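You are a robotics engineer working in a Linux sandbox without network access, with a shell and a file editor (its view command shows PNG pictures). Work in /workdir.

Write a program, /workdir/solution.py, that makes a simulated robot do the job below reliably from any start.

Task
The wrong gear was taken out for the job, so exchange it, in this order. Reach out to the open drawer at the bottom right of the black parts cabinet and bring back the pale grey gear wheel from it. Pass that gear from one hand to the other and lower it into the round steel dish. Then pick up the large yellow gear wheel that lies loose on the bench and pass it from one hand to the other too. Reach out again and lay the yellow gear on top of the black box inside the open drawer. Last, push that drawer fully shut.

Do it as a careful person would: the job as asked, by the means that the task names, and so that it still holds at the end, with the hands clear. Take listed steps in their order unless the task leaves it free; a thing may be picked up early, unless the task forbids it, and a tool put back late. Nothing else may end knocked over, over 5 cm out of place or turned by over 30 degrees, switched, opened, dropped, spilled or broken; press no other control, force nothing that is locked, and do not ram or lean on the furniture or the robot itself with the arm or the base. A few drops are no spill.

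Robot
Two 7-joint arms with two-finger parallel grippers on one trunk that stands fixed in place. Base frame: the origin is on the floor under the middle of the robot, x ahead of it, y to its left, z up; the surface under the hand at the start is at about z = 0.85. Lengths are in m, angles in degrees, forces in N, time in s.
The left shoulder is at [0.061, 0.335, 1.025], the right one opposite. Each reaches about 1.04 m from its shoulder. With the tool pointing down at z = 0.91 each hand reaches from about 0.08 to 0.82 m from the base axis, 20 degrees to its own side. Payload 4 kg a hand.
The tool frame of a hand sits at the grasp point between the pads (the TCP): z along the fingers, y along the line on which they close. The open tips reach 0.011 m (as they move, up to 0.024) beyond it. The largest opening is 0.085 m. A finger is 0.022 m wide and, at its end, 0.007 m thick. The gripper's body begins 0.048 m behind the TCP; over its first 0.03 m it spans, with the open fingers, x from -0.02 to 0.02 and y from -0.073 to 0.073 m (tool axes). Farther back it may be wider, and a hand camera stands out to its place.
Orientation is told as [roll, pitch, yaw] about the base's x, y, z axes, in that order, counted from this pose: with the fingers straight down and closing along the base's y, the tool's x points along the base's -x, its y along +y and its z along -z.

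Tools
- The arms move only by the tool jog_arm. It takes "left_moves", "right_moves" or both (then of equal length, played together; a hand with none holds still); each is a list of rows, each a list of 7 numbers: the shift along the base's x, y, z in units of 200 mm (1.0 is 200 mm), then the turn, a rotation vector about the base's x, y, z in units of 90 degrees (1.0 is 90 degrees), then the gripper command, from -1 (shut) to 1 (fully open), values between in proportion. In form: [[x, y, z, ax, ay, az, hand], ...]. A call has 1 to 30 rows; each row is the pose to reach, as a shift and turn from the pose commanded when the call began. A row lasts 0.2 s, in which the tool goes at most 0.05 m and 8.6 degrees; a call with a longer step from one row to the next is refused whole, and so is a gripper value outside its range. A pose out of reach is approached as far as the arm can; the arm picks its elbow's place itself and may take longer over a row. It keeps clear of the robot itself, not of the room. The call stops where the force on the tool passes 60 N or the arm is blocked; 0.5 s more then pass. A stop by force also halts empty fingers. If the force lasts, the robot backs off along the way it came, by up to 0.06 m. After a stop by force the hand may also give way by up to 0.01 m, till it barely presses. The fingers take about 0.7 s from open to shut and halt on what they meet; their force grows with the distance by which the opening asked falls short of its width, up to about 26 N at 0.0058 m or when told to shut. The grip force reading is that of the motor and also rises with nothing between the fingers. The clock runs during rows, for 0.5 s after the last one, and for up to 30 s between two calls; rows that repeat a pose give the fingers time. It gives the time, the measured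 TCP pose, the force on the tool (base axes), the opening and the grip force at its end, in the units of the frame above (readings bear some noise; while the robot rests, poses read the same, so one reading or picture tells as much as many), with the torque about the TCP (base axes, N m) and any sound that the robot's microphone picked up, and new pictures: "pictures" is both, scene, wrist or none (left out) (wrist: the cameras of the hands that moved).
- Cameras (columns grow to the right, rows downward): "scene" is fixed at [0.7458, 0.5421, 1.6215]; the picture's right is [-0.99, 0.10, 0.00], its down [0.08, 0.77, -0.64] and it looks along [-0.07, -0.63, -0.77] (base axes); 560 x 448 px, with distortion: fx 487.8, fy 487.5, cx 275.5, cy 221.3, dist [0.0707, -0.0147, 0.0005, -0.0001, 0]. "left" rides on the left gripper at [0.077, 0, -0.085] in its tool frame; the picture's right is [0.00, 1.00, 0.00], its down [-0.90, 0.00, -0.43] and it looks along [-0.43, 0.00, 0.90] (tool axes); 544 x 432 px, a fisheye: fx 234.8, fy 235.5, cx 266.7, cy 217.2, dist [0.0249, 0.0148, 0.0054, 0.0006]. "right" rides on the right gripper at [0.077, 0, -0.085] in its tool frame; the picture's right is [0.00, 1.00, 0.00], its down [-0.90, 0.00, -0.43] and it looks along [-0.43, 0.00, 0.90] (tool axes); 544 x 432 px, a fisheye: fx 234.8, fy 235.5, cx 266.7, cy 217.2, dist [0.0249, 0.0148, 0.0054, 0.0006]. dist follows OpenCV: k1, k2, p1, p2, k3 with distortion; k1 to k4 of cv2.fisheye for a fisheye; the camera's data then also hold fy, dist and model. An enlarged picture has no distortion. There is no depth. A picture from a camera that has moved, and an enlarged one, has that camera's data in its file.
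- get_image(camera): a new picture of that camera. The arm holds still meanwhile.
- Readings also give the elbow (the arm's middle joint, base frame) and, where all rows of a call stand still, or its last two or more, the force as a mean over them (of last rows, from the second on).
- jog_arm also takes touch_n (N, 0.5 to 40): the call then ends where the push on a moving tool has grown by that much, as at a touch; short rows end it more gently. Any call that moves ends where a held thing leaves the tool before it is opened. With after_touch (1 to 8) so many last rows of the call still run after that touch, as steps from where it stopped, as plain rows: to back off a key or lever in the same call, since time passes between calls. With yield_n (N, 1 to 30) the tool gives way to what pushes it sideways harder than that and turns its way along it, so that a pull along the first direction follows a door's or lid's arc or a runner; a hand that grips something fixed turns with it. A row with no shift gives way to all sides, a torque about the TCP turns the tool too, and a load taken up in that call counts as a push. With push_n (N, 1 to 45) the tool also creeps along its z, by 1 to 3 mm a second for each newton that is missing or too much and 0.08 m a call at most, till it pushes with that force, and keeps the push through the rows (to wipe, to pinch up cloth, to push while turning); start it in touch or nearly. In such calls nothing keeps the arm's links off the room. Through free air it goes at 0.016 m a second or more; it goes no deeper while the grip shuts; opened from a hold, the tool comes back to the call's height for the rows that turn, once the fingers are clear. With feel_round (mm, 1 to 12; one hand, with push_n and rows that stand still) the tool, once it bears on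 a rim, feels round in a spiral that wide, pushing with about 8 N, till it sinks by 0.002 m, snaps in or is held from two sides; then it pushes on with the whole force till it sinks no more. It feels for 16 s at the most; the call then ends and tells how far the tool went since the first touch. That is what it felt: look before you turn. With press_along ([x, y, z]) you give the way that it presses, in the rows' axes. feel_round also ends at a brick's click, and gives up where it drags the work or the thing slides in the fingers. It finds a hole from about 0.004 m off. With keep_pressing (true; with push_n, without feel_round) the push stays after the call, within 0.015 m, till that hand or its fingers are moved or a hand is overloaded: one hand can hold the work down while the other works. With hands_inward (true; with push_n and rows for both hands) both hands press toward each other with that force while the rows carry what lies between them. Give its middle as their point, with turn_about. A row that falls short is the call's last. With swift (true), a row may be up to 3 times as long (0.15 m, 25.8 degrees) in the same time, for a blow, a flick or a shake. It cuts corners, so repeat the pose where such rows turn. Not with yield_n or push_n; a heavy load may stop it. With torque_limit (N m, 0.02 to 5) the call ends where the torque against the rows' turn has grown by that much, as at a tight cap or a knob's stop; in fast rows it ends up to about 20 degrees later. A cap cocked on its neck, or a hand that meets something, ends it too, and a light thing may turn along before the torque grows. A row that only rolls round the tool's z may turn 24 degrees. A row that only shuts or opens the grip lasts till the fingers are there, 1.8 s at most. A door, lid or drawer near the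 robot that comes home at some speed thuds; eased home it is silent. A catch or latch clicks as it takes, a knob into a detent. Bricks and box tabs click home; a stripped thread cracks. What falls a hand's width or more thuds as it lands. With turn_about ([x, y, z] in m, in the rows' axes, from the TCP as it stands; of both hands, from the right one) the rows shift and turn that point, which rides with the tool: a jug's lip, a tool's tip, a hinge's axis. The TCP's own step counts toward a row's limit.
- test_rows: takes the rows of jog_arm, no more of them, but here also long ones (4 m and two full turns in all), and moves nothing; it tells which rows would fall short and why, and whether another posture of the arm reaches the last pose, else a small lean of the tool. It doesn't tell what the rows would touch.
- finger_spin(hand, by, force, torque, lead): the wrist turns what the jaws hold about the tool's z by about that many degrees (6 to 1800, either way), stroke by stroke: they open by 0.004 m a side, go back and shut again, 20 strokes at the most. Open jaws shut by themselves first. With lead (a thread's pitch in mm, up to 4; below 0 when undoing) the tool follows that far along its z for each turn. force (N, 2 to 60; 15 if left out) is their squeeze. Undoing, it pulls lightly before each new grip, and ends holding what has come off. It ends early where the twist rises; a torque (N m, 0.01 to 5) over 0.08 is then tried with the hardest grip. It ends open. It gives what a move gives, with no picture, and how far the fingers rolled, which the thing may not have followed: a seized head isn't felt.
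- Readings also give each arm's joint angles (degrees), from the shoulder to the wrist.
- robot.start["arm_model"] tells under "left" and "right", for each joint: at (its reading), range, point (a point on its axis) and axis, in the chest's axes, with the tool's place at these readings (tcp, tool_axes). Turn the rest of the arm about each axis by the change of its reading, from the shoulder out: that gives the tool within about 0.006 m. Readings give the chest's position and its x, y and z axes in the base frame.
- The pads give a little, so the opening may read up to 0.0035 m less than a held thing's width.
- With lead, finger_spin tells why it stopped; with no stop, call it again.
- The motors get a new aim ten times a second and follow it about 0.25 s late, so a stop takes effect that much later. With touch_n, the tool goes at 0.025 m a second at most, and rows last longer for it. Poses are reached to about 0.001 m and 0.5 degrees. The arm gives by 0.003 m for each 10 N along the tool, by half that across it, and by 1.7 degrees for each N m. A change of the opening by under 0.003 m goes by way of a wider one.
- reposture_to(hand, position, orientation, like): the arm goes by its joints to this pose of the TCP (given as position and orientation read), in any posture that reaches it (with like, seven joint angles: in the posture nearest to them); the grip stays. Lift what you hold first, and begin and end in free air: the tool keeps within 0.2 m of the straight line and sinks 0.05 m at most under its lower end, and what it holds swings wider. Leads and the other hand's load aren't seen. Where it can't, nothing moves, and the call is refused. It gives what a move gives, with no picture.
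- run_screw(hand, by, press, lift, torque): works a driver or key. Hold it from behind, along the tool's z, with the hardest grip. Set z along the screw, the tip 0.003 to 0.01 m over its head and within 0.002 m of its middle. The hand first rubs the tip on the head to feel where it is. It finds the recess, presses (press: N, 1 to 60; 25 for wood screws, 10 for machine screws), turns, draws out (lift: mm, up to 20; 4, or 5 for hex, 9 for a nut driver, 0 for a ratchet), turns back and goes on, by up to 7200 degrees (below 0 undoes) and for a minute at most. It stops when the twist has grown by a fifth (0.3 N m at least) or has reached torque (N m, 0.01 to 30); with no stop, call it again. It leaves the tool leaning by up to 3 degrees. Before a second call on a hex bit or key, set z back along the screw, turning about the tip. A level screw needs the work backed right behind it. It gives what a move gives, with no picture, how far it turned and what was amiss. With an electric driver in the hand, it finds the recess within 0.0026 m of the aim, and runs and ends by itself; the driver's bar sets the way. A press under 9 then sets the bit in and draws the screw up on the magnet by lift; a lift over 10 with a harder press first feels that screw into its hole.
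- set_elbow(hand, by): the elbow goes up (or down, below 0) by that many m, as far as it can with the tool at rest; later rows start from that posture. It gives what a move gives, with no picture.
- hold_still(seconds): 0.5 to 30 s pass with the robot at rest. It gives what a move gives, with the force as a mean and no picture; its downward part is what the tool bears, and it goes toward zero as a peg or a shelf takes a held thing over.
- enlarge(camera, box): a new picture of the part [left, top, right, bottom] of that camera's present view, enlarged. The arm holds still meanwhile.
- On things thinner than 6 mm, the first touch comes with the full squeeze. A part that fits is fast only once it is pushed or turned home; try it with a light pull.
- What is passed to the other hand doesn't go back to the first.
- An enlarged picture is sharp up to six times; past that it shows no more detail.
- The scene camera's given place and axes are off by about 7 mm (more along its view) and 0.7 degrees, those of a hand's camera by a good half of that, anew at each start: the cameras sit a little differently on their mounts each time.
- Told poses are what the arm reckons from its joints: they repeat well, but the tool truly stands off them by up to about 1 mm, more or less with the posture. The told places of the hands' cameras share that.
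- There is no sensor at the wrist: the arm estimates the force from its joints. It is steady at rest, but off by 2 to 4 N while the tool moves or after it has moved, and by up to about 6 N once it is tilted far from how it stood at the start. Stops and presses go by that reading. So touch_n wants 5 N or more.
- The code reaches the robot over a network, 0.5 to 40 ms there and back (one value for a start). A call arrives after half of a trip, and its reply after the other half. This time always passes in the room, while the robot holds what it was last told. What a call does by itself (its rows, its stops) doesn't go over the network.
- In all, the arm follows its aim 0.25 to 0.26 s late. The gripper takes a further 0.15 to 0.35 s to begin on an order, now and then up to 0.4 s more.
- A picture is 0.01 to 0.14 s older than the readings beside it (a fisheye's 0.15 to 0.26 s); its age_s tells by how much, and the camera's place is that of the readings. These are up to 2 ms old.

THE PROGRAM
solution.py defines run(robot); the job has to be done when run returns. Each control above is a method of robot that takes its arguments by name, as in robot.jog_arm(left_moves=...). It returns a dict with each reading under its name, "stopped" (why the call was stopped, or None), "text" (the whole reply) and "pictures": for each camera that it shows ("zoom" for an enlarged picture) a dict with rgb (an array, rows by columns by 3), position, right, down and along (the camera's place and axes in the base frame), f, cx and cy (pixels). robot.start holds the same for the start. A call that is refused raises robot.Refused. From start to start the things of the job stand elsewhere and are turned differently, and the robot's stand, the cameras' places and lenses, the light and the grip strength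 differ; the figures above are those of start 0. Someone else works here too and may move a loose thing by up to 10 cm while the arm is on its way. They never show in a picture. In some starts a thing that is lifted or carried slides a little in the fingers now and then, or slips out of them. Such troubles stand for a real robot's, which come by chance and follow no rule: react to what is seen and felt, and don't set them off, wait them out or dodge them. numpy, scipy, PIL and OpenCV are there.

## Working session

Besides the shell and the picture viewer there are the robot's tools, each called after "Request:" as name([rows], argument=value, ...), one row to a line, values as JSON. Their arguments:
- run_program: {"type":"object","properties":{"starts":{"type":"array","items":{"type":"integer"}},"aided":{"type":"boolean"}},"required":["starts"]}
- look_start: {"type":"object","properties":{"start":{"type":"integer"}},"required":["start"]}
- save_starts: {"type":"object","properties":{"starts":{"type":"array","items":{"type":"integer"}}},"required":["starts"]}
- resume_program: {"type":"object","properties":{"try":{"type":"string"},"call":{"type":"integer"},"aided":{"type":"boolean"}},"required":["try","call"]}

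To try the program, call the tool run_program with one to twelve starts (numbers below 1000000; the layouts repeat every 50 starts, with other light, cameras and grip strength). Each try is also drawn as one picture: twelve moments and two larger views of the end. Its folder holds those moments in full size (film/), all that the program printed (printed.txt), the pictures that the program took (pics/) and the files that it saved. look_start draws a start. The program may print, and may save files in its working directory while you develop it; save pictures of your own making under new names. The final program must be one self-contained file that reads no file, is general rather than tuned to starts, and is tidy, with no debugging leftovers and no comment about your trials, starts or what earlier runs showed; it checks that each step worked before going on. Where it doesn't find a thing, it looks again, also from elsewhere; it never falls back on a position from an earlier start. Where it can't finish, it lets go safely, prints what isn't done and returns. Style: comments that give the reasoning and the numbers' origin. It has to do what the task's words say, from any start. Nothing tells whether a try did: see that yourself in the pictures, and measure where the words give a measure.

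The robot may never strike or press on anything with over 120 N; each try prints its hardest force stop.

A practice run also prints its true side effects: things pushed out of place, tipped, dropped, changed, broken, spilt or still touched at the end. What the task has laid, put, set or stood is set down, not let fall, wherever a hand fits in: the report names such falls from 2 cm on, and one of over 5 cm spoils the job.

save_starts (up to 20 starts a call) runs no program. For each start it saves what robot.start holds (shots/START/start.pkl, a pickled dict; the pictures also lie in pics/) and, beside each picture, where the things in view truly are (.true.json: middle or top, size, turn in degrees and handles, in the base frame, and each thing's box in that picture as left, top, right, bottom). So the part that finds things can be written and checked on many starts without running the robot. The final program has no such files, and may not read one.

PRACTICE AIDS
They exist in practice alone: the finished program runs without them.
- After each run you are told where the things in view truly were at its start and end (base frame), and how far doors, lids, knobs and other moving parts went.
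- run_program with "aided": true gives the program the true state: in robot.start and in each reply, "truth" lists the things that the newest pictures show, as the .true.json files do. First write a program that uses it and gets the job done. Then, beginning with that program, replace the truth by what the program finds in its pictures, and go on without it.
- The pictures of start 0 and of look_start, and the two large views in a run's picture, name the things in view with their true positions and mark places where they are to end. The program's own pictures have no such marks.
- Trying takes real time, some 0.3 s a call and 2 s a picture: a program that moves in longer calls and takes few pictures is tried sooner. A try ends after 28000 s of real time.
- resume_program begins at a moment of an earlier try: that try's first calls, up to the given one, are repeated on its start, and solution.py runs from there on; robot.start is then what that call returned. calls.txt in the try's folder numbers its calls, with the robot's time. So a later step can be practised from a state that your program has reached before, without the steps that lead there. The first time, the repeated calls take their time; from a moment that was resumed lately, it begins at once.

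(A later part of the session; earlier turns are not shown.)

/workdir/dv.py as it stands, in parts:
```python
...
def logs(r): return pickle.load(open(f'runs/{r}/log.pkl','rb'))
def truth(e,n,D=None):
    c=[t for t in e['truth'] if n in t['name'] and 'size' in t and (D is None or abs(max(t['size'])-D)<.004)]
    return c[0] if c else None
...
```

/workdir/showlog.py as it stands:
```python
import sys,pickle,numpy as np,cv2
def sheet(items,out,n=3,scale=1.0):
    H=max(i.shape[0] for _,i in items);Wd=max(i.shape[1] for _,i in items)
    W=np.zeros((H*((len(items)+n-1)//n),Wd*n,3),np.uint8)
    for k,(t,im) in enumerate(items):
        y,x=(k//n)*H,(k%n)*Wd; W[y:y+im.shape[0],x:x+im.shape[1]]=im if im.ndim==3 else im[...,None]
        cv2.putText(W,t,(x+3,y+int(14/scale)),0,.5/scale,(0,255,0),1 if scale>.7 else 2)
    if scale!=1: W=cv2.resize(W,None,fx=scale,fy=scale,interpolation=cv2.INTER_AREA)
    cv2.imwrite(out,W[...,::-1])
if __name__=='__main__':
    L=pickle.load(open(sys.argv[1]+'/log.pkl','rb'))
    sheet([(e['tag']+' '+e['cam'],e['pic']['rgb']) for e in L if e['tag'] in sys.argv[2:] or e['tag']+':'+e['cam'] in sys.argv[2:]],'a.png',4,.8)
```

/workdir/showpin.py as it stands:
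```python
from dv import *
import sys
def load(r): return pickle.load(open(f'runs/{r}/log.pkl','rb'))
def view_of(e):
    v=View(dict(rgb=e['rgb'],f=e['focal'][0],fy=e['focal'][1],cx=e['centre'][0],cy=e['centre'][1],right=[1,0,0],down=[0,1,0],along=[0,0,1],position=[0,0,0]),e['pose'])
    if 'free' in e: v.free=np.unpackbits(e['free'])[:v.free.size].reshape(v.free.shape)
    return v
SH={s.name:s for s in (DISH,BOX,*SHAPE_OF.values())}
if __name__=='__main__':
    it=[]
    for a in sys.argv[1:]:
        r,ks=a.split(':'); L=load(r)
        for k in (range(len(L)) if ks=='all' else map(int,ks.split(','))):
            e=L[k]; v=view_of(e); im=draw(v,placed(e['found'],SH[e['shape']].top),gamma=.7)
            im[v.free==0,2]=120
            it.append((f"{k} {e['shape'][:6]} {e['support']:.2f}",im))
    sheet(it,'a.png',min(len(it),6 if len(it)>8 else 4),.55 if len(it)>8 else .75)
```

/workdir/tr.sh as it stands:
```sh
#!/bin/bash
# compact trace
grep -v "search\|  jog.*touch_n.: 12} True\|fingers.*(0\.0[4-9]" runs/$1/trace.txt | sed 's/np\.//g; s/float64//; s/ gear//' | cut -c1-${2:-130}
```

Request:
run_program(starts=[0,4,8,13], aided=true)

```text
start 0: the program ran to its end; ended at 293 s after 188 calls; force stops 0; side effects: none; picture: runs/012_start0/film.png
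truly, at the start (base frame, m): large gear wheel middle [0.923, 0.019, 0.903], turned -90.0 degrees; parts dish middle [0.76, 0.13, 0.867], turned -121.0 degrees; large gear wheel middle [0.81, -0.076, 0.855], turned -84.0 degrees; project box middle [0.927, 0.021, 0.886], turned -90.0 degrees; bottom-row far-right drawer middle [0.953, 0.021, 0.889], slid to 0.115 (shut 0.0, open 0.118)
truly, at the end (base frame, m): large gear wheel middle [0.761, 0.13, 0.859], turned 20.0 degrees; parts dish middle [0.76, 0.13, 0.867], turned -121.0 degrees; large gear wheel middle [1.047, 0.019, 0.903], turned -25.0 degrees; project box middle [1.041, 0.021, 0.886], turned -90.0 degrees; bottom-row far-right drawer middle [1.069, 0.021, 0.889], slid to 0.0 (shut 0.0, open 0.118)
truly, parts that move: bottom-row far-right drawer slides from 0 (shut) to 118 (open) mm: 115 at the start, -0 to 118 on the way, 0 at the end; sweep button slides from 0 (shut) to 3 (open) mm: -0 at the start, -0 to -0 on the way, -0 at the end; servo tester switch turns from -12 (shut) to 12 (open) degrees: -12 at the start, -12 to -12 on the way, -12 at the end; servo angle dial turns from -90 (shut) to 90 (open) degrees: -0 at the start, -0 to -0 on the way, -0 at the end; servo horn turns from -92 (shut) to 92 (open) degrees: -0 at the start, -0 to -0 on the way, -0 at the end; fourth-lowest-row far-right drawer slides from 0 (shut) to 118 (open) mm: 0 at the start, 0 to 0 on the way, 0 at the end; fifth-lowest-row far-right drawer slides from 0 (shut) to 118 (open) mm: 4 at the start, 4 to 4 on the way, 4 at the end; third-lowest-row far-right drawer slides from 0 (shut) to 118 (open) mm: 0 at the start, 0 to 0 on the way, 0 at the end
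The gears are exchanged and the drawer is shut.

start 4: the program ran to its end; ended at 179 s after 108 calls; force stops 0; side effects: gear yellow was dragged, not carried; picture: runs/012_start4/film.png
truly, at the start (base frame, m): large gear wheel middle [0.823, -0.181, 0.903], turned -90.0 degrees; parts dish middle [0.402, 0.278, 0.867], turned 62.0 degrees; large gear wheel middle [0.665, -0.365, 0.855], turned -85.0 degrees; project box middle [0.827, -0.179, 0.886], turned -90.0 degrees; bottom-row far-right drawer middle [0.853, -0.179, 0.889], slid to 0.115 (shut 0.0, open 0.118); sweep button middle [0.537, 0.358, 0.883], slid to -0.0 (shut 0.0, open 0.003); battery pack middle [0.591, 0.362, 0.896], turned -90.0 degrees
truly, at the end (base frame, m): large gear wheel middle [0.404, 0.277, 0.859], turned 0.0 degrees; parts dish middle [0.402, 0.277, 0.867], turned 62.0 degrees; large gear wheel middle [0.744, -0.391, 0.855], turned -88.0 degrees; project box middle [0.827, -0.179, 0.886], turned -90.0 degrees; bottom-row far-right drawer middle [0.853, -0.179, 0.889], slid to 0.1149 (shut 0.0, open 0.118); servo angle dial middle [0.541, 0.438, 0.889], turned to -0.0 degrees (shut -90.0, open 90.0); servo tester switch middle [0.537, 0.394, 0.882], turned to -12.0 degrees (shut -12.0, open 12.0); servo horn middle [0.599, 0.428, 0.921], turned to -0.0 degrees (shut -92.0, open 92.0); sweep button middle [0.537, 0.358, 0.883], slid to -0.0 (shut 0.0, open 0.003); servo tester middle [0.565, 0.4, 0.884], turned -90.0 degrees; battery pack middle [0.591, 0.362, 0.896], turned -90.0 degrees
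truly, parts that move: bottom-row far-right drawer slides from 0 (shut) to 118 (open) mm: 115 at the start, 114.9 to 115 on the way, 114.9 at the end; sweep button slides from 0 (shut) to 3 (open) mm: -0 at the start, -0 to -0 on the way, -0 at the end; servo tester switch turns from -12 (shut) to 12 (open) degrees: -12 at the start, -12 to -12 on the way, -12 at the end; servo angle dial turns from -90 (shut) to 90 (open) degrees: -0 at the start, -0 to -0 on the way, -0 at the end; servo horn turns from -92 (shut) to 92 (open) degrees: -0 at the start, -0 to -0 on the way, -0 at the end; fifth-lowest-row fourth-from-left drawer slides from 0 (shut) to 118 (open) mm: 0 at the start, 0 to 0 on the way, 0 at the end; fourth-lowest-row fourth-from-left drawer slides from 0 (shut) to 118 (open) mm: 0 at the start, 0 to 0 on the way, 0 at the end; caps drawer slides from 0 (shut) to 118 (open) mm: 0 at the start, 0 to 0 on the way, 0 at the end
Stopped: the left hand can't reach the yellow gear. Not done: yellow gear on to the box; drawer shut.

start 8: the program ran to its end; ended at 404 s after 251 calls; force stops 0; side effects: none; picture: runs/012_start8/film.png
truly, at the start (base frame, m): large gear wheel middle [0.923, 0.019, 0.903], turned -90.0 degrees; parts dish middle [0.411, 0.12, 0.867], turned 46.0 degrees; large gear wheel middle [0.649, -0.167, 0.855], turned -50.0 degrees; project box middle [0.927, 0.021, 0.886], turned -90.0 degrees; bottom-row far-right drawer middle [0.953, 0.021, 0.889], slid to 0.115 (shut 0.0, open 0.118)
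truly, at the end (base frame, m): large gear wheel middle [0.413, 0.12, 0.859], turned -56.0 degrees; parts dish middle [0.411, 0.12, 0.867], turned 46.0 degrees; large gear wheel middle [1.039, 0.021, 0.903], turned 5.0 degrees; project box middle [1.041, 0.021, 0.886], turned -90.0 degrees; bottom-row far-right drawer middle [1.069, 0.021, 0.889], slid to 0.0 (shut 0.0, open 0.118); sweep button middle [0.637, 0.558, 0.883], slid to -0.0 (shut 0.0, open 0.003); servo tester switch middle [0.637, 0.594, 0.882], turned to -12.0 degrees (shut -12.0, open 12.0); servo angle dial middle [0.641, 0.638, 0.889], turned to -0.0 degrees (shut -90.0, open 90.0); battery pack middle [0.691, 0.562, 0.896], turned -90.0 degrees; servo tester middle [0.665, 0.6, 0.884], turned -90.0 degrees
truly, parts that move: bottom-row far-right drawer slides from 0 (shut) to 118 (open) mm: 115 at the start, -0 to 116.3 on the way, 0 at the end; sweep button slides from 0 (shut) to 3 (open) mm: -0 at the start, -0 to -0 on the way, -0 at the end; servo tester switch turns from -12 (shut) to 12 (open) degrees: -12 at the start, -12 to -12 on the way, -12 at the end; servo angle dial turns from -90 (shut) to 90 (open) degrees: -0 at the start, -0 to -0 on the way, -0 at the end; servo horn turns from -92 (shut) to 92 (open) degrees: -0 at the start, -0 to -0 on the way, -0 at the end; fourth-lowest-row fifth-from-left drawer slides from 0 (shut) to 118 (open) mm: 0 at the start, 0 to 0 on the way, 0 at the end; third-lowest-row centre-right drawer slides from 0 (shut) to 118 (open) mm: 0 at the start, 0 to 0 on the way, 0 at the end; fourth-lowest-row sixth-from-left drawer slides from 0 (shut) to 118 (open) mm: 0 at the start, 0 to 0 on the way, 0 at the end
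the grey gear slipped from the left hand; fetching it again
the yellow gear slipped from the left hand; fetching it again
the yellow gear slipped from the left hand; fetching it again
The gears are exchanged and the drawer is shut.

start 13: the program ran to its end; ended at 289 s after 176 calls; force stops 0; side effects: none; picture: runs/012_start13/film.png
truly, at the start (base frame, m): large gear wheel middle [0.823, -0.181, 0.903], turned -90.0 degrees; parts dish middle [0.352, 0.247, 0.867], turned 1.0 degrees; large gear wheel middle [0.561, -0.405, 0.855], turned -7.0 degrees; project box middle [0.827, -0.179, 0.886], turned -90.0 degrees; bottom-row far-right drawer middle [0.853, -0.179, 0.889], slid to 0.115 (shut 0.0, open 0.118); sweep button middle [0.537, 0.358, 0.883], slid to -0.0 (shut 0.0, open 0.003); battery pack middle [0.591, 0.362, 0.896], turned -90.0 degrees; servo tester switch middle [0.537, 0.394, 0.882], turned to -12.0 degrees (shut -12.0, open 12.0); servo tester middle [0.565, 0.4, 0.884], turned -90.0 degrees; servo horn middle [0.599, 0.428, 0.921], turned to -0.0 degrees (shut -92.0, open 92.0); servo angle dial middle [0.541, 0.438, 0.889], turned to -0.0 degrees (shut -90.0, open 90.0)
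truly, at the end (base frame, m): large gear wheel middle [0.354, 0.247, 0.859], turned 11.0 degrees; parts dish middle [0.352, 0.247, 0.867], turned 1.0 degrees; large gear wheel middle [0.943, -0.182, 0.903], turned -59.0 degrees; project box middle [0.941, -0.18, 0.886], turned -90.0 degrees; bottom-row far-right drawer middle [0.968, -0.179, 0.889], slid to -0.0 (shut 0.0, open 0.118); servo angle dial middle [0.541, 0.438, 0.889], turned to -0.0 degrees (shut -90.0, open 90.0); servo tester switch middle [0.537, 0.394, 0.882], turned to -12.0 degrees (shut -12.0, open 12.0); servo horn middle [0.599, 0.428, 0.921], turned to -0.0 degrees (shut -92.0, open 92.0); sweep button middle [0.537, 0.358, 0.883], slid to -0.0 (shut 0.0, open 0.003); servo tester middle [0.565, 0.4, 0.884], turned -90.0 degrees; battery pack middle [0.591, 0.362, 0.896], turned -90.0 degrees; practice board middle [0.57, 0.54, 0.858], turned -86.0 degrees; jumper wire middle [0.529, 0.601, 0.852], turned -55.0 degrees; flux brush middle [0.538, 0.675, 0.866], turned -32.0 degrees; jumper wire middle [0.57, 0.629, 0.852], turned -15.0 degrees; three-way terminal block middle [0.628, 0.565, 0.857], turned -62.0 degrees
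truly, parts that move: bottom-row far-right drawer slides from 0 (shut) to 118 (open) mm: 115 at the start, -0 to 115 on the way, -0 at the end; sweep button slides from 0 (shut) to 3 (open) mm: -0 at the start, -0 to -0 on the way, -0 at the end; servo tester switch turns from -12 (shut) to 12 (open) degrees: -12 at the start, -12 to -12 on the way, -12 at the end; servo horn turns from -92 (shut) to 92 (open) degrees: -0 at the start, -0 to -0 on the way, -0 at the end; servo angle dial turns from -90 (shut) to 90 (open) degrees: -0 at the start, -0 to -0 on the way, -0 at the end; third-lowest-row far-right drawer slides from 0 (shut) to 118 (open) mm: 0 at the start, 0 to 0 on the way, 0 at the end; fourth-lowest-row far-right drawer slides from 0 (shut) to 118 (open) mm: 0 at the start, 0 to 0 on the way, 0 at the end; fourth-lowest-row seventh-from-left drawer slides from 0 (shut) to 118 (open) mm: 0 at the start, 0 to 0 on the way, 0 at the end
The gears are exchanged and the drawer is shut.
```

```bash
cd /workdir; ./tr.sh 012_start4 | sed -n '/find yellow/,$p'; echo; ./tr.sh 012_start8 150 | grep -v "pin\|inspect\|jog.*{}" | sed -n '4,$p'; grep -h "pin.*box\|pin.*dish" runs/012*/trace.txt | awk '{printf "%s %s; ", $5,$6}'
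```

```text
 142.3 #82 find yellow
 142.3 #84   pin14 yellow 0.46 hub 0.66 z 0.8575 ([0.665, -0.365, 0.855], 0)
 142.3 #84  inspect scene ([0.659, -0.3642, 0.85], True_) err [-6.0, 0.8]
 142.3 #84 pick left yellow 
 155.3 #91   pin15 yellow 0.84 hub 0.88 z 0.8564 ([0.665, -0.365, 0.855], 0)
 155.3 #91  inspect left ([0.6651, -0.3657, 0.85], True_) err [0.1, -0.7]
 157.8 #94   pin16 yellow 0.06 hub 0.02 z 0.8546 ([0.744, -0.391, 0.855], 0)
 157.8 #94  inspect left None err None
 162.1 #99   pin17 yellow 0.87 hub 0.88 z 0.8564 ([0.744, -0.391, 0.855], 0)
 162.1 #99  inspect left ([0.7438, -0.3913, 0.85], True_) err [-0.2, -0.3]
 163.4 #100 free_hands

  39.9 #17 find steel dish
  39.9 #19 find grey
  39.9 #21 pick left grey 
  55.1 #31  stance left cost 90 lean 50 head -5
  59.6 #34   jog left {'touch_n': 8} True miss [0.7, -0.4, 4.9] [-0.5, -4.5, 3.6]
  62.1 #36  fingers left (0,) 0.0476 lag [-0.2, -0.5, 0.0] [0.915, 0.0181, 0.922]
  65.5 #40  grip left moved [-1.0, -0.8, -1.1] [-0.4, 0.1] w 0.0476 err [0.0, -2.1, -1.4]
  65.5 #40 hand_over left grey 
  77.1 #44 stopped reposture_to stopped (left hand): the held thing left the tool; the commanded pose is now the measured 
  77.1 #44 free_hands
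  89.4 #51 find grey
  89.4 #54 pick left grey 
 102.3 #62  stance left cost 2 lean 4 head 0
 107.0 #65   jog left {'touch_n': 8} True miss [0.1, -0.2, 2.5] [-2.2, -2.6, 4.5]
 109.3 #67  fingers left (0,) 0.0476 lag [0.0, -0.1, 0.3] [0.7162, 0.0996, 0.8727]
 112.7 #71  grip left moved [0.0, 0.0, 0.0] [0.0, 0.0] w 0.0476 err [2.5, 0.0, 2.3]
 112.7 #71 hand_over left grey 
 135.0 #81  grip left moved [-2.1, 0.0, -0.3] [-1.7, 6.9] w 0.0476 err [0.1, 1.3, 0.3]
 143.7 #85  fingers right (0,) 0.0472 lag [0.1, -0.1, -0.2] [0.5781, 0.0292, 1.0002]
 151.9 #89 lay_down right grey 
 153.0 #91  grip right moved [0.8, 0.1, -1.4] [-0.4, 0.2] w 0.0472 err [-0.1, 2.7, 0.3]
 170.7 #98  grip right moved [-0.9, -0.0, -0.1] [0.2, -0.7] w 0.0468 err [0.5, 0.7, -2.3]
 177.3 #103  grip right moved [-0.2, 0.0, 0.0] [0.1, 0.2] w 0.0468 err [0.7, 0.0, -2.0]
 177.3 #103  stance right cost 25 lean 0 head 0
 185.6 #106 stopped jog_arm stopped in row 6 (right hand): the force on the tool changed by as much as was asked; the 
 185.6 #106   jog right {'touch_n': 8} False miss [-0.0, 0.1, 5.3] [0.9, 1.7, 2.1]
 200.9 #116 find yellow
 200.9 #118 pick right yellow 
 212.9 #126  stance right cost 0 lean 0 head 0
 217.2 #129   jog right {'touch_n': 8} True miss [0.1, 0.0, 3.4] [-1.6, 0.4, 5.6]
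 219.5 #131  fingers right (0,) 0.034 lag [-0.0, 0.3, 0.1] [0.6499, -0.1663, 0.8737]
 222.8 #135  grip right moved [0.8, 0.4, 0.6] [-0.5, -0.9] w 0.034 err [1.5, 0.5, -0.9]
 222.8 #135 hand_over right yellow 
 238.0 #143  grip right moved [-0.6, -0.4, -0.3] [0.2, 0.0] w 0.034 err [0.7, 0.9, -1.8]
 244.2 #146  fingers left (0,) 0.0336 lag [-0.4, -0.4, 0.5] [0.5797, 0.0516, 0.9669]
 252.6 #150 lay_down left yellow 
 253.7 #152  grip left moved [-0.0, -0.0, 0.9] [-0.9, -0.1] w 0.0336 err [-0.2, -0.0, 0.0]
 262.7 #154 stopped reposture_to stopped (left hand): the held thing left the tool; the commanded pose is now the measured 
 262.7 #154 free_hands
 276.1 #162 find yellow
 276.1 #164 pick left yellow 
 287.7 #172  stance left cost 0 lean 0 head 0
 291.8 #175   jog left {'touch_n': 8} True miss [-0.1, 0.0, 3.7] [-3.2, -0.5, 4.5]
 294.4 #177  fingers left (0,) 0.0332 lag [-0.0, 0.2, -0.1] [0.6956, 0.1209, 0.8738]
 295.5 #178 free_hands
 299.2 #181 stopped jog_arm stopped in row 1 (left hand): the held thing left the tool; the commanded pose is now the 
 309.2 #186 find yellow
 309.2 #188 pick left yellow 
 321.5 #196  stance left cost 0 lean 0 head 0
 326.8 #199   jog left {'touch_n': 8} True miss [-0.4, 0.1, 3.7] [-2.9, -1.0, 4.5]
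 328.9 #201  fingers left (0,) 0.0332 lag [-0.0, 0.1, 0.1] [0.695, 0.1207, 0.874]
 332.1 #205  grip left moved [0.2, -0.4, -0.0] [-0.4, 0.4] w 0.0332 err [1.0, -0.6, -1.1]
 332.1 #205 lay_down left yellow 
 335.2 #207  grip left moved [0.0, 0.3, 0.0] [-0.0, 0.0] w 0.0332 err [1.1, -0.3, -1.0]
 342.2 #212  grip left moved [-0.2, 0.0, -0.3] [0.1, -0.1] w 0.0332 err [2.3, -0.7, -0.7]
 347.8 #217  grip left moved [0.6, -0.0, 0.9] [0.1, -0.1] w 0.0332 err [1.6, -0.7, 0.7]
 347.8 #217  stance left cost 91 lean 46 head -5
 354.7 #220   jog left {'touch_n': 8} True miss [0.7, -0.5, 5.9] [-1.7, -2.1, 6.3]
 368.9 #230 shut_drawer
 370.2 #231  fingers left (0,) 0.0 lag [-0.3, 0.3, 0.1] [0.3797, 0.4503, 1.1301]
 387.7 #238   jog left {'touch_n': 10} True miss [-0.2, -0.0, -0.8] [-0.9, -4.3, -2.0]
box 0.72; dish 0.97; dish 0.96; dish 0.84; box 0.95; box 0.43; box 0.95; box 0.81; dish 0.94; dish 0.98; dish 0.95; box 0.95; box 0.36; box 0.95; box 0.68; dish 0.95; dish 0.97; dish 0.88; box 0.82; dish 0.90; dish 0.98; dish 0.93; box 0.92; box 0.94; 
```

```bash
cd /workdir && sed -n '176,183p' runs/012_start8/calls.txt; ./tr.sh 012_start8 200| sed -n '/#177/,/#186/p'; ./tr.sh 012_start8 200 | grep "pin.*grey" | sed -n 7,12p;  grep "pin.*box 0.[34]" runs/012*/trace.txt | cut -c1-80; python3 showpin.py 012_start0:20,22 012_start13:20,22 012_start0:11 012_start4:14 012_start8:11,12
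```

```text
176 292.5 s jog_arm
177 294.4 s jog_arm
178 295.5 s jog_arm
179 297.0 s hold_still
180 298.5 s hold_still
181 299.2 s jog_arm
182 300.6 s jog_arm
183 301.7 s jog_arm
 294.4 #177  fingers left (0,) 0.0332 lag [-0.0, 0.2, -0.1] [0.6956, 0.1209, 0.8738]
 295.5 #178 free_hands
 299.2 #181 stopped jog_arm stopped in row 1 (left hand): the held thing left the tool; the commanded pose is now the 
 309.2 #186 find yellow
  89.4 #54   pin8 grey 0.69 hub -0.00 z 0.8693 ([0.715, 0.101, 0.852], 180)
  99.7 #59   pin9 grey 0.67 hub -0.00 z 0.8577 ([0.715, 0.101, 0.852], 180)
 102.3 #62   pin10 grey 0.89 hub -0.01 z 0.8567 ([0.715, 0.101, 0.852], 180)
 112.7 #71   pin11 grey 0.23 hub 0.01 z 0.9645 ([0.645, 0.1, 0.955], 173)
 135.0 #81   pin12 grey 0.63 hub 0.00 z 0.9989 ([0.578, 0.041, 0.999], 83)
 153.0 #91   pin13 grey 0.75 hub 0.74 z 0.9997 ([0.578, 0.041, 0.999], 83)
runs/012_start0/trace.txt: 230.0 #144   pin25 black box 0.43 hub 0.00 z 0.8946 (
runs/012_start13/trace.txt: 227.0 #138   pin30 black box 0.36 hub 0.00 z 0.9003 
```

View /workdir/a.png

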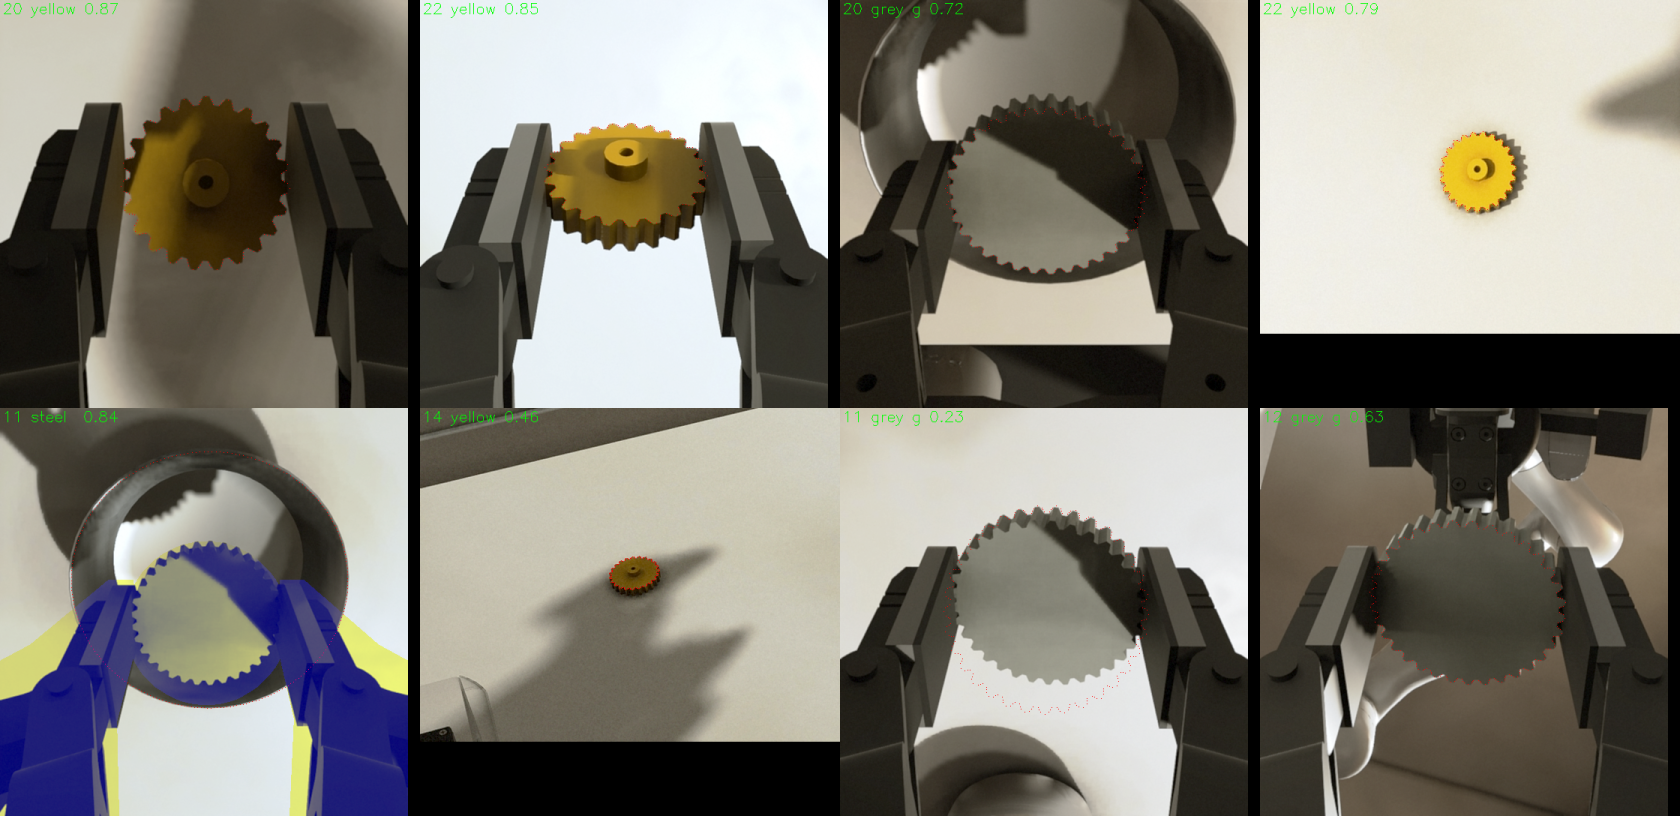

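```bash
cd /workdir && cat > solution.py <<'E'
def run(robot):
    s=robot.start; print(s['text'][:700])
    r=robot.enlarge(camera='left',box=[170,190,370,390]); print([t for t in r['truth'] if 'gear' in t['name']])
    r=robot.hold_still(seconds=1); print(r['left_grip_width'],r['left_grip_force'])
    r=robot.enlarge(camera='left',box=[170,190,370,390]); print([t for t in r['truth'] if 'gear' in t['name']])
E
python3 - <<'E'
from dv import *
for r in ('005_start2','007_start3'):
    L=logs(r)
    for e in L[-6:]:
        t=truth(e,'gear wheel',.034)
        if t: print(r,e['tag'],t['centre'],t['tilt'],t['foot_top_z'])
E
python3 showpin.py 012_start0:23,25 012_start13:28,30; ./tr.sh 012_start13 | sed -n '/pick/,/stance/p' | grep -v "fingers\|jog"| head -30
```

```text
005_start2 yel_in [0.549, 0.036, 1.02] 89 [1.0, 1.041]
005_start2 yel_passed [0.549, 0.036, 1.021] 89 [1.0, 1.041]
005_start2 yel_passed [0.549, 0.036, 1.021] 89 [1.0, 1.041]
005_start2 box_hover [0.694, 0.018, 1.001] 164 [0.99, 1.011]
005_start2 box_pre [0.694, 0.018, 1.0] 164 [0.99, 1.011]
005_start2 box_prez [0.694, 0.018, 1.0] 164 [0.99, 1.011]
007_start3 box_pre [0.778, -0.028, 0.945] 180 [0.94, 0.95]
007_start3 box_prez [0.778, -0.028, 0.945] 180 [0.94, 0.95]
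007_start3 box_left [0.777, -0.029, 0.903] 180 [0.898, 0.908]
007_start3 push_hover [0.777, -0.029, 0.903] 180 [0.898, 0.908]
007_start3 pushed [0.894, -0.029, 0.903] 180 [0.898, 0.908]
007_start3 end [0.894, -0.029, 0.903] 180 [0.898, 0.908]
  46.4 #31 pick right grey 
  59.1 #36   pin12 grey 0.85 hub 0.93 z 0.9067 ([0.823, -0.181, 0.903], 0)
  59.1 #36  inspect right ([0.8248, -0.1817, 0.898], True_) err [1.8, -0.7]
  62.3 #39   pin13 grey 0.94 hub 0.97 z 0.9040 ([0.823, -0.181, 0.903], 0)
  62.3 #39  inspect right ([0.8243, -0.182, 0.898], True_) err [1.3, -1.0]
  62.3 #39  stance right cost 12 lean 24 head 0
 150.9 #93 pick left yellow 
 164.9 #100   pin23 yellow 0.87 hub 0.96 z 0.8561 ([0.561, -0.405, 0.855], 0)
 164.9 #100  inspect left ([0.5604, -0.4057, 0.85], True_) err [-0.6, -0.7]
 167.4 #103   pin24 yellow 0.92 hub 0.90 z 0.8560 ([0.561, -0.405, 0.855], 0)
 167.4 #103  inspect left ([0.5608, -0.4058, 0.85], True_) err [-0.2, -0.8]
 167.4 #103  stance left cost 32 lean 44 head -35
```

Request:
resume_program(try="runs/012_start8", call=178, aided=true)

```text
start 8: the program ran to its end; ended at 297 s after 3 calls; force stops 0; side effects: none; picture: runs/013_start8/film.png
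truly, at the start (base frame, m): large gear wheel middle [0.923, 0.019, 0.903], turned -90.0 degrees; parts dish middle [0.411, 0.12, 0.867], turned 46.0 degrees; large gear wheel middle [0.649, -0.167, 0.855], turned -50.0 degrees; project box middle [0.927, 0.021, 0.886], turned -90.0 degrees; bottom-row far-right drawer middle [0.953, 0.021, 0.889], slid to 0.115 (shut 0.0, open 0.118)
truly, at the end (base frame, m): large gear wheel middle [0.413, 0.12, 0.859], turned -56.0 degrees; parts dish middle [0.411, 0.12, 0.867], turned 46.0 degrees; large gear wheel middle [0.694, 0.122, 0.855], turned 11.0 degrees; project box middle [0.926, 0.021, 0.886], turned -90.0 degrees; bottom-row far-right drawer middle [0.952, 0.021, 0.889], slid to 0.1162 (shut 0.0, open 0.118); small motor middle [0.983, 0.007, 0.881], turned -10.0 degrees; narrow perfboard middle [1.03, 0.035, 0.962], turned -90.0 degrees; battery box middle [1.025, 0.029, 1.013], turned -91.0 degrees; bottom-row centre-right drawer middle [1.068, 0.14, 0.889], slid to 0.0 (shut 0.0, open 0.118); second-lowest-row centre-right drawer middle [1.068, 0.14, 0.95], slid to 0.0 (shut 0.0, open 0.118); third-lowest-row centre-right drawer middle [1.068, 0.14, 1.011], slid to 0.0 (shut 0.0, open 0.118); second-lowest-row far-right drawer middle [1.068, 0.021, 0.95], slid to 0.0 (shut 0.0, open 0.118); bottom-row centre-left drawer middle [1.068, 0.259, 0.889], slid to 0.0 (shut 0.0, open 0.118); third-lowest-row far-right drawer middle [1.068, 0.021, 1.011], slid to 0.0 (shut 0.0, open 0.118); second-lowest-row centre-left drawer middle [1.068, 0.259, 0.95], slid to 0.0 (shut 0.0, open 0.118); fourth-lowest-row sixth-from-left drawer middle [1.069, 0.11, 1.067], slid to 0.0 (shut 0.0, open 0.118)
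truly, parts that move: bottom-row far-right drawer slides from 0 (shut) to 118 (open) mm: 115 at the start, 115 to 116.3 on the way, 116.2 at the end; sweep button slides from 0 (shut) to 3 (open) mm: -0 at the start, -0 to -0 on the way, -0 at the end; servo tester switch turns from -12 (shut) to 12 (open) degrees: -12 at the start, -12 to -12 on the way, -12 at the end; servo angle dial turns from -90 (shut) to 90 (open) degrees: -0 at the start, -0 to -0 on the way, -0 at the end; servo horn turns from -92 (shut) to 92 (open) degrees: -0 at the start, -0 to -0 on the way, -0 at the end; fourth-lowest-row fifth-from-left drawer slides from 0 (shut) to 118 (open) mm: 0 at the start, 0 to 0 on the way, 0 at the end; third-lowest-row centre-right drawer slides from 0 (shut) to 118 (open) mm: 0 at the start, 0 to 0 on the way, 0 at the end; fourth-lowest-row sixth-from-left drawer slides from 0 (shut) to 118 (open) mm: 0 at the start, 0 to 0 on the way, 0 at the end
clock: 295.5
left_position: [0.6957, 0.1205, 0.9137]
left_orientation: [0.0, 0.0, 179.9]
left_contact_force: [-1.2, 0.3, 0.3]
left_ft_torque: [0.0, -0.08, -0.01]
left_grip_width: 0.0
left_grip_force: 1.8
left_joint angles: [9.8, 60.7, -32.0, 36.1, 27.6, 87.6, -28.0]
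left_elbow: [0.4211, 0.2742, 1.233]
right_position: [0.3797, -0.45, 1.1303]
right_orientation: [-0.1, 10.0, -179.9]
right_contact_force: [-1.3, -0.7, -1.6]
right_ft_torque: [0.12, -0.22, 0.08]
right_grip_width: 0.0624
right_grip_force: 0.0
right_joint angles: [-104.8, 19.7, -104.9, 93.3, 19.0, 81.9, -0.2]
right_elbow: [0.0121, -0.458, 1.4229]
left joints allow a turn about the tool's z of: [210.0, -160.0]
chest position: [-0.0002
[{'name': 'large gear wheel', 'centre': [0.413, 0.12, 0.859], 'size': [0.048, 0.048, 0.011], 'yaw': -56.0, 'tilt': 0, 'foot_top_z': [0.854, 0.865]}, {'name': 'large gear wheel', 'centre': [0.694, 0.122, 0.855], 'size': [0.034, 0.034, 0.01], 'yaw': 11.0, 'tilt': 0, 'foot_top_z': [0.85, 0.86]}]
0.0 25.5
[{'name': 'large gear wheel', 'centre': [0.413, 0.12, 0.859], 'size': [0.048, 0.048, 0.011], 'yaw': -56.0, 'tilt': 0, 'foot_top_z': [0.854, 0.865]}, {'name': 'large gear wheel', 'centre': [0.694, 0.122, 0.855], 'size': [0.034, 0.034, 0.01], 'yaw': 11.0, 'tilt': 0, 'foot_top_z': [0.85, 0.86]}]
```

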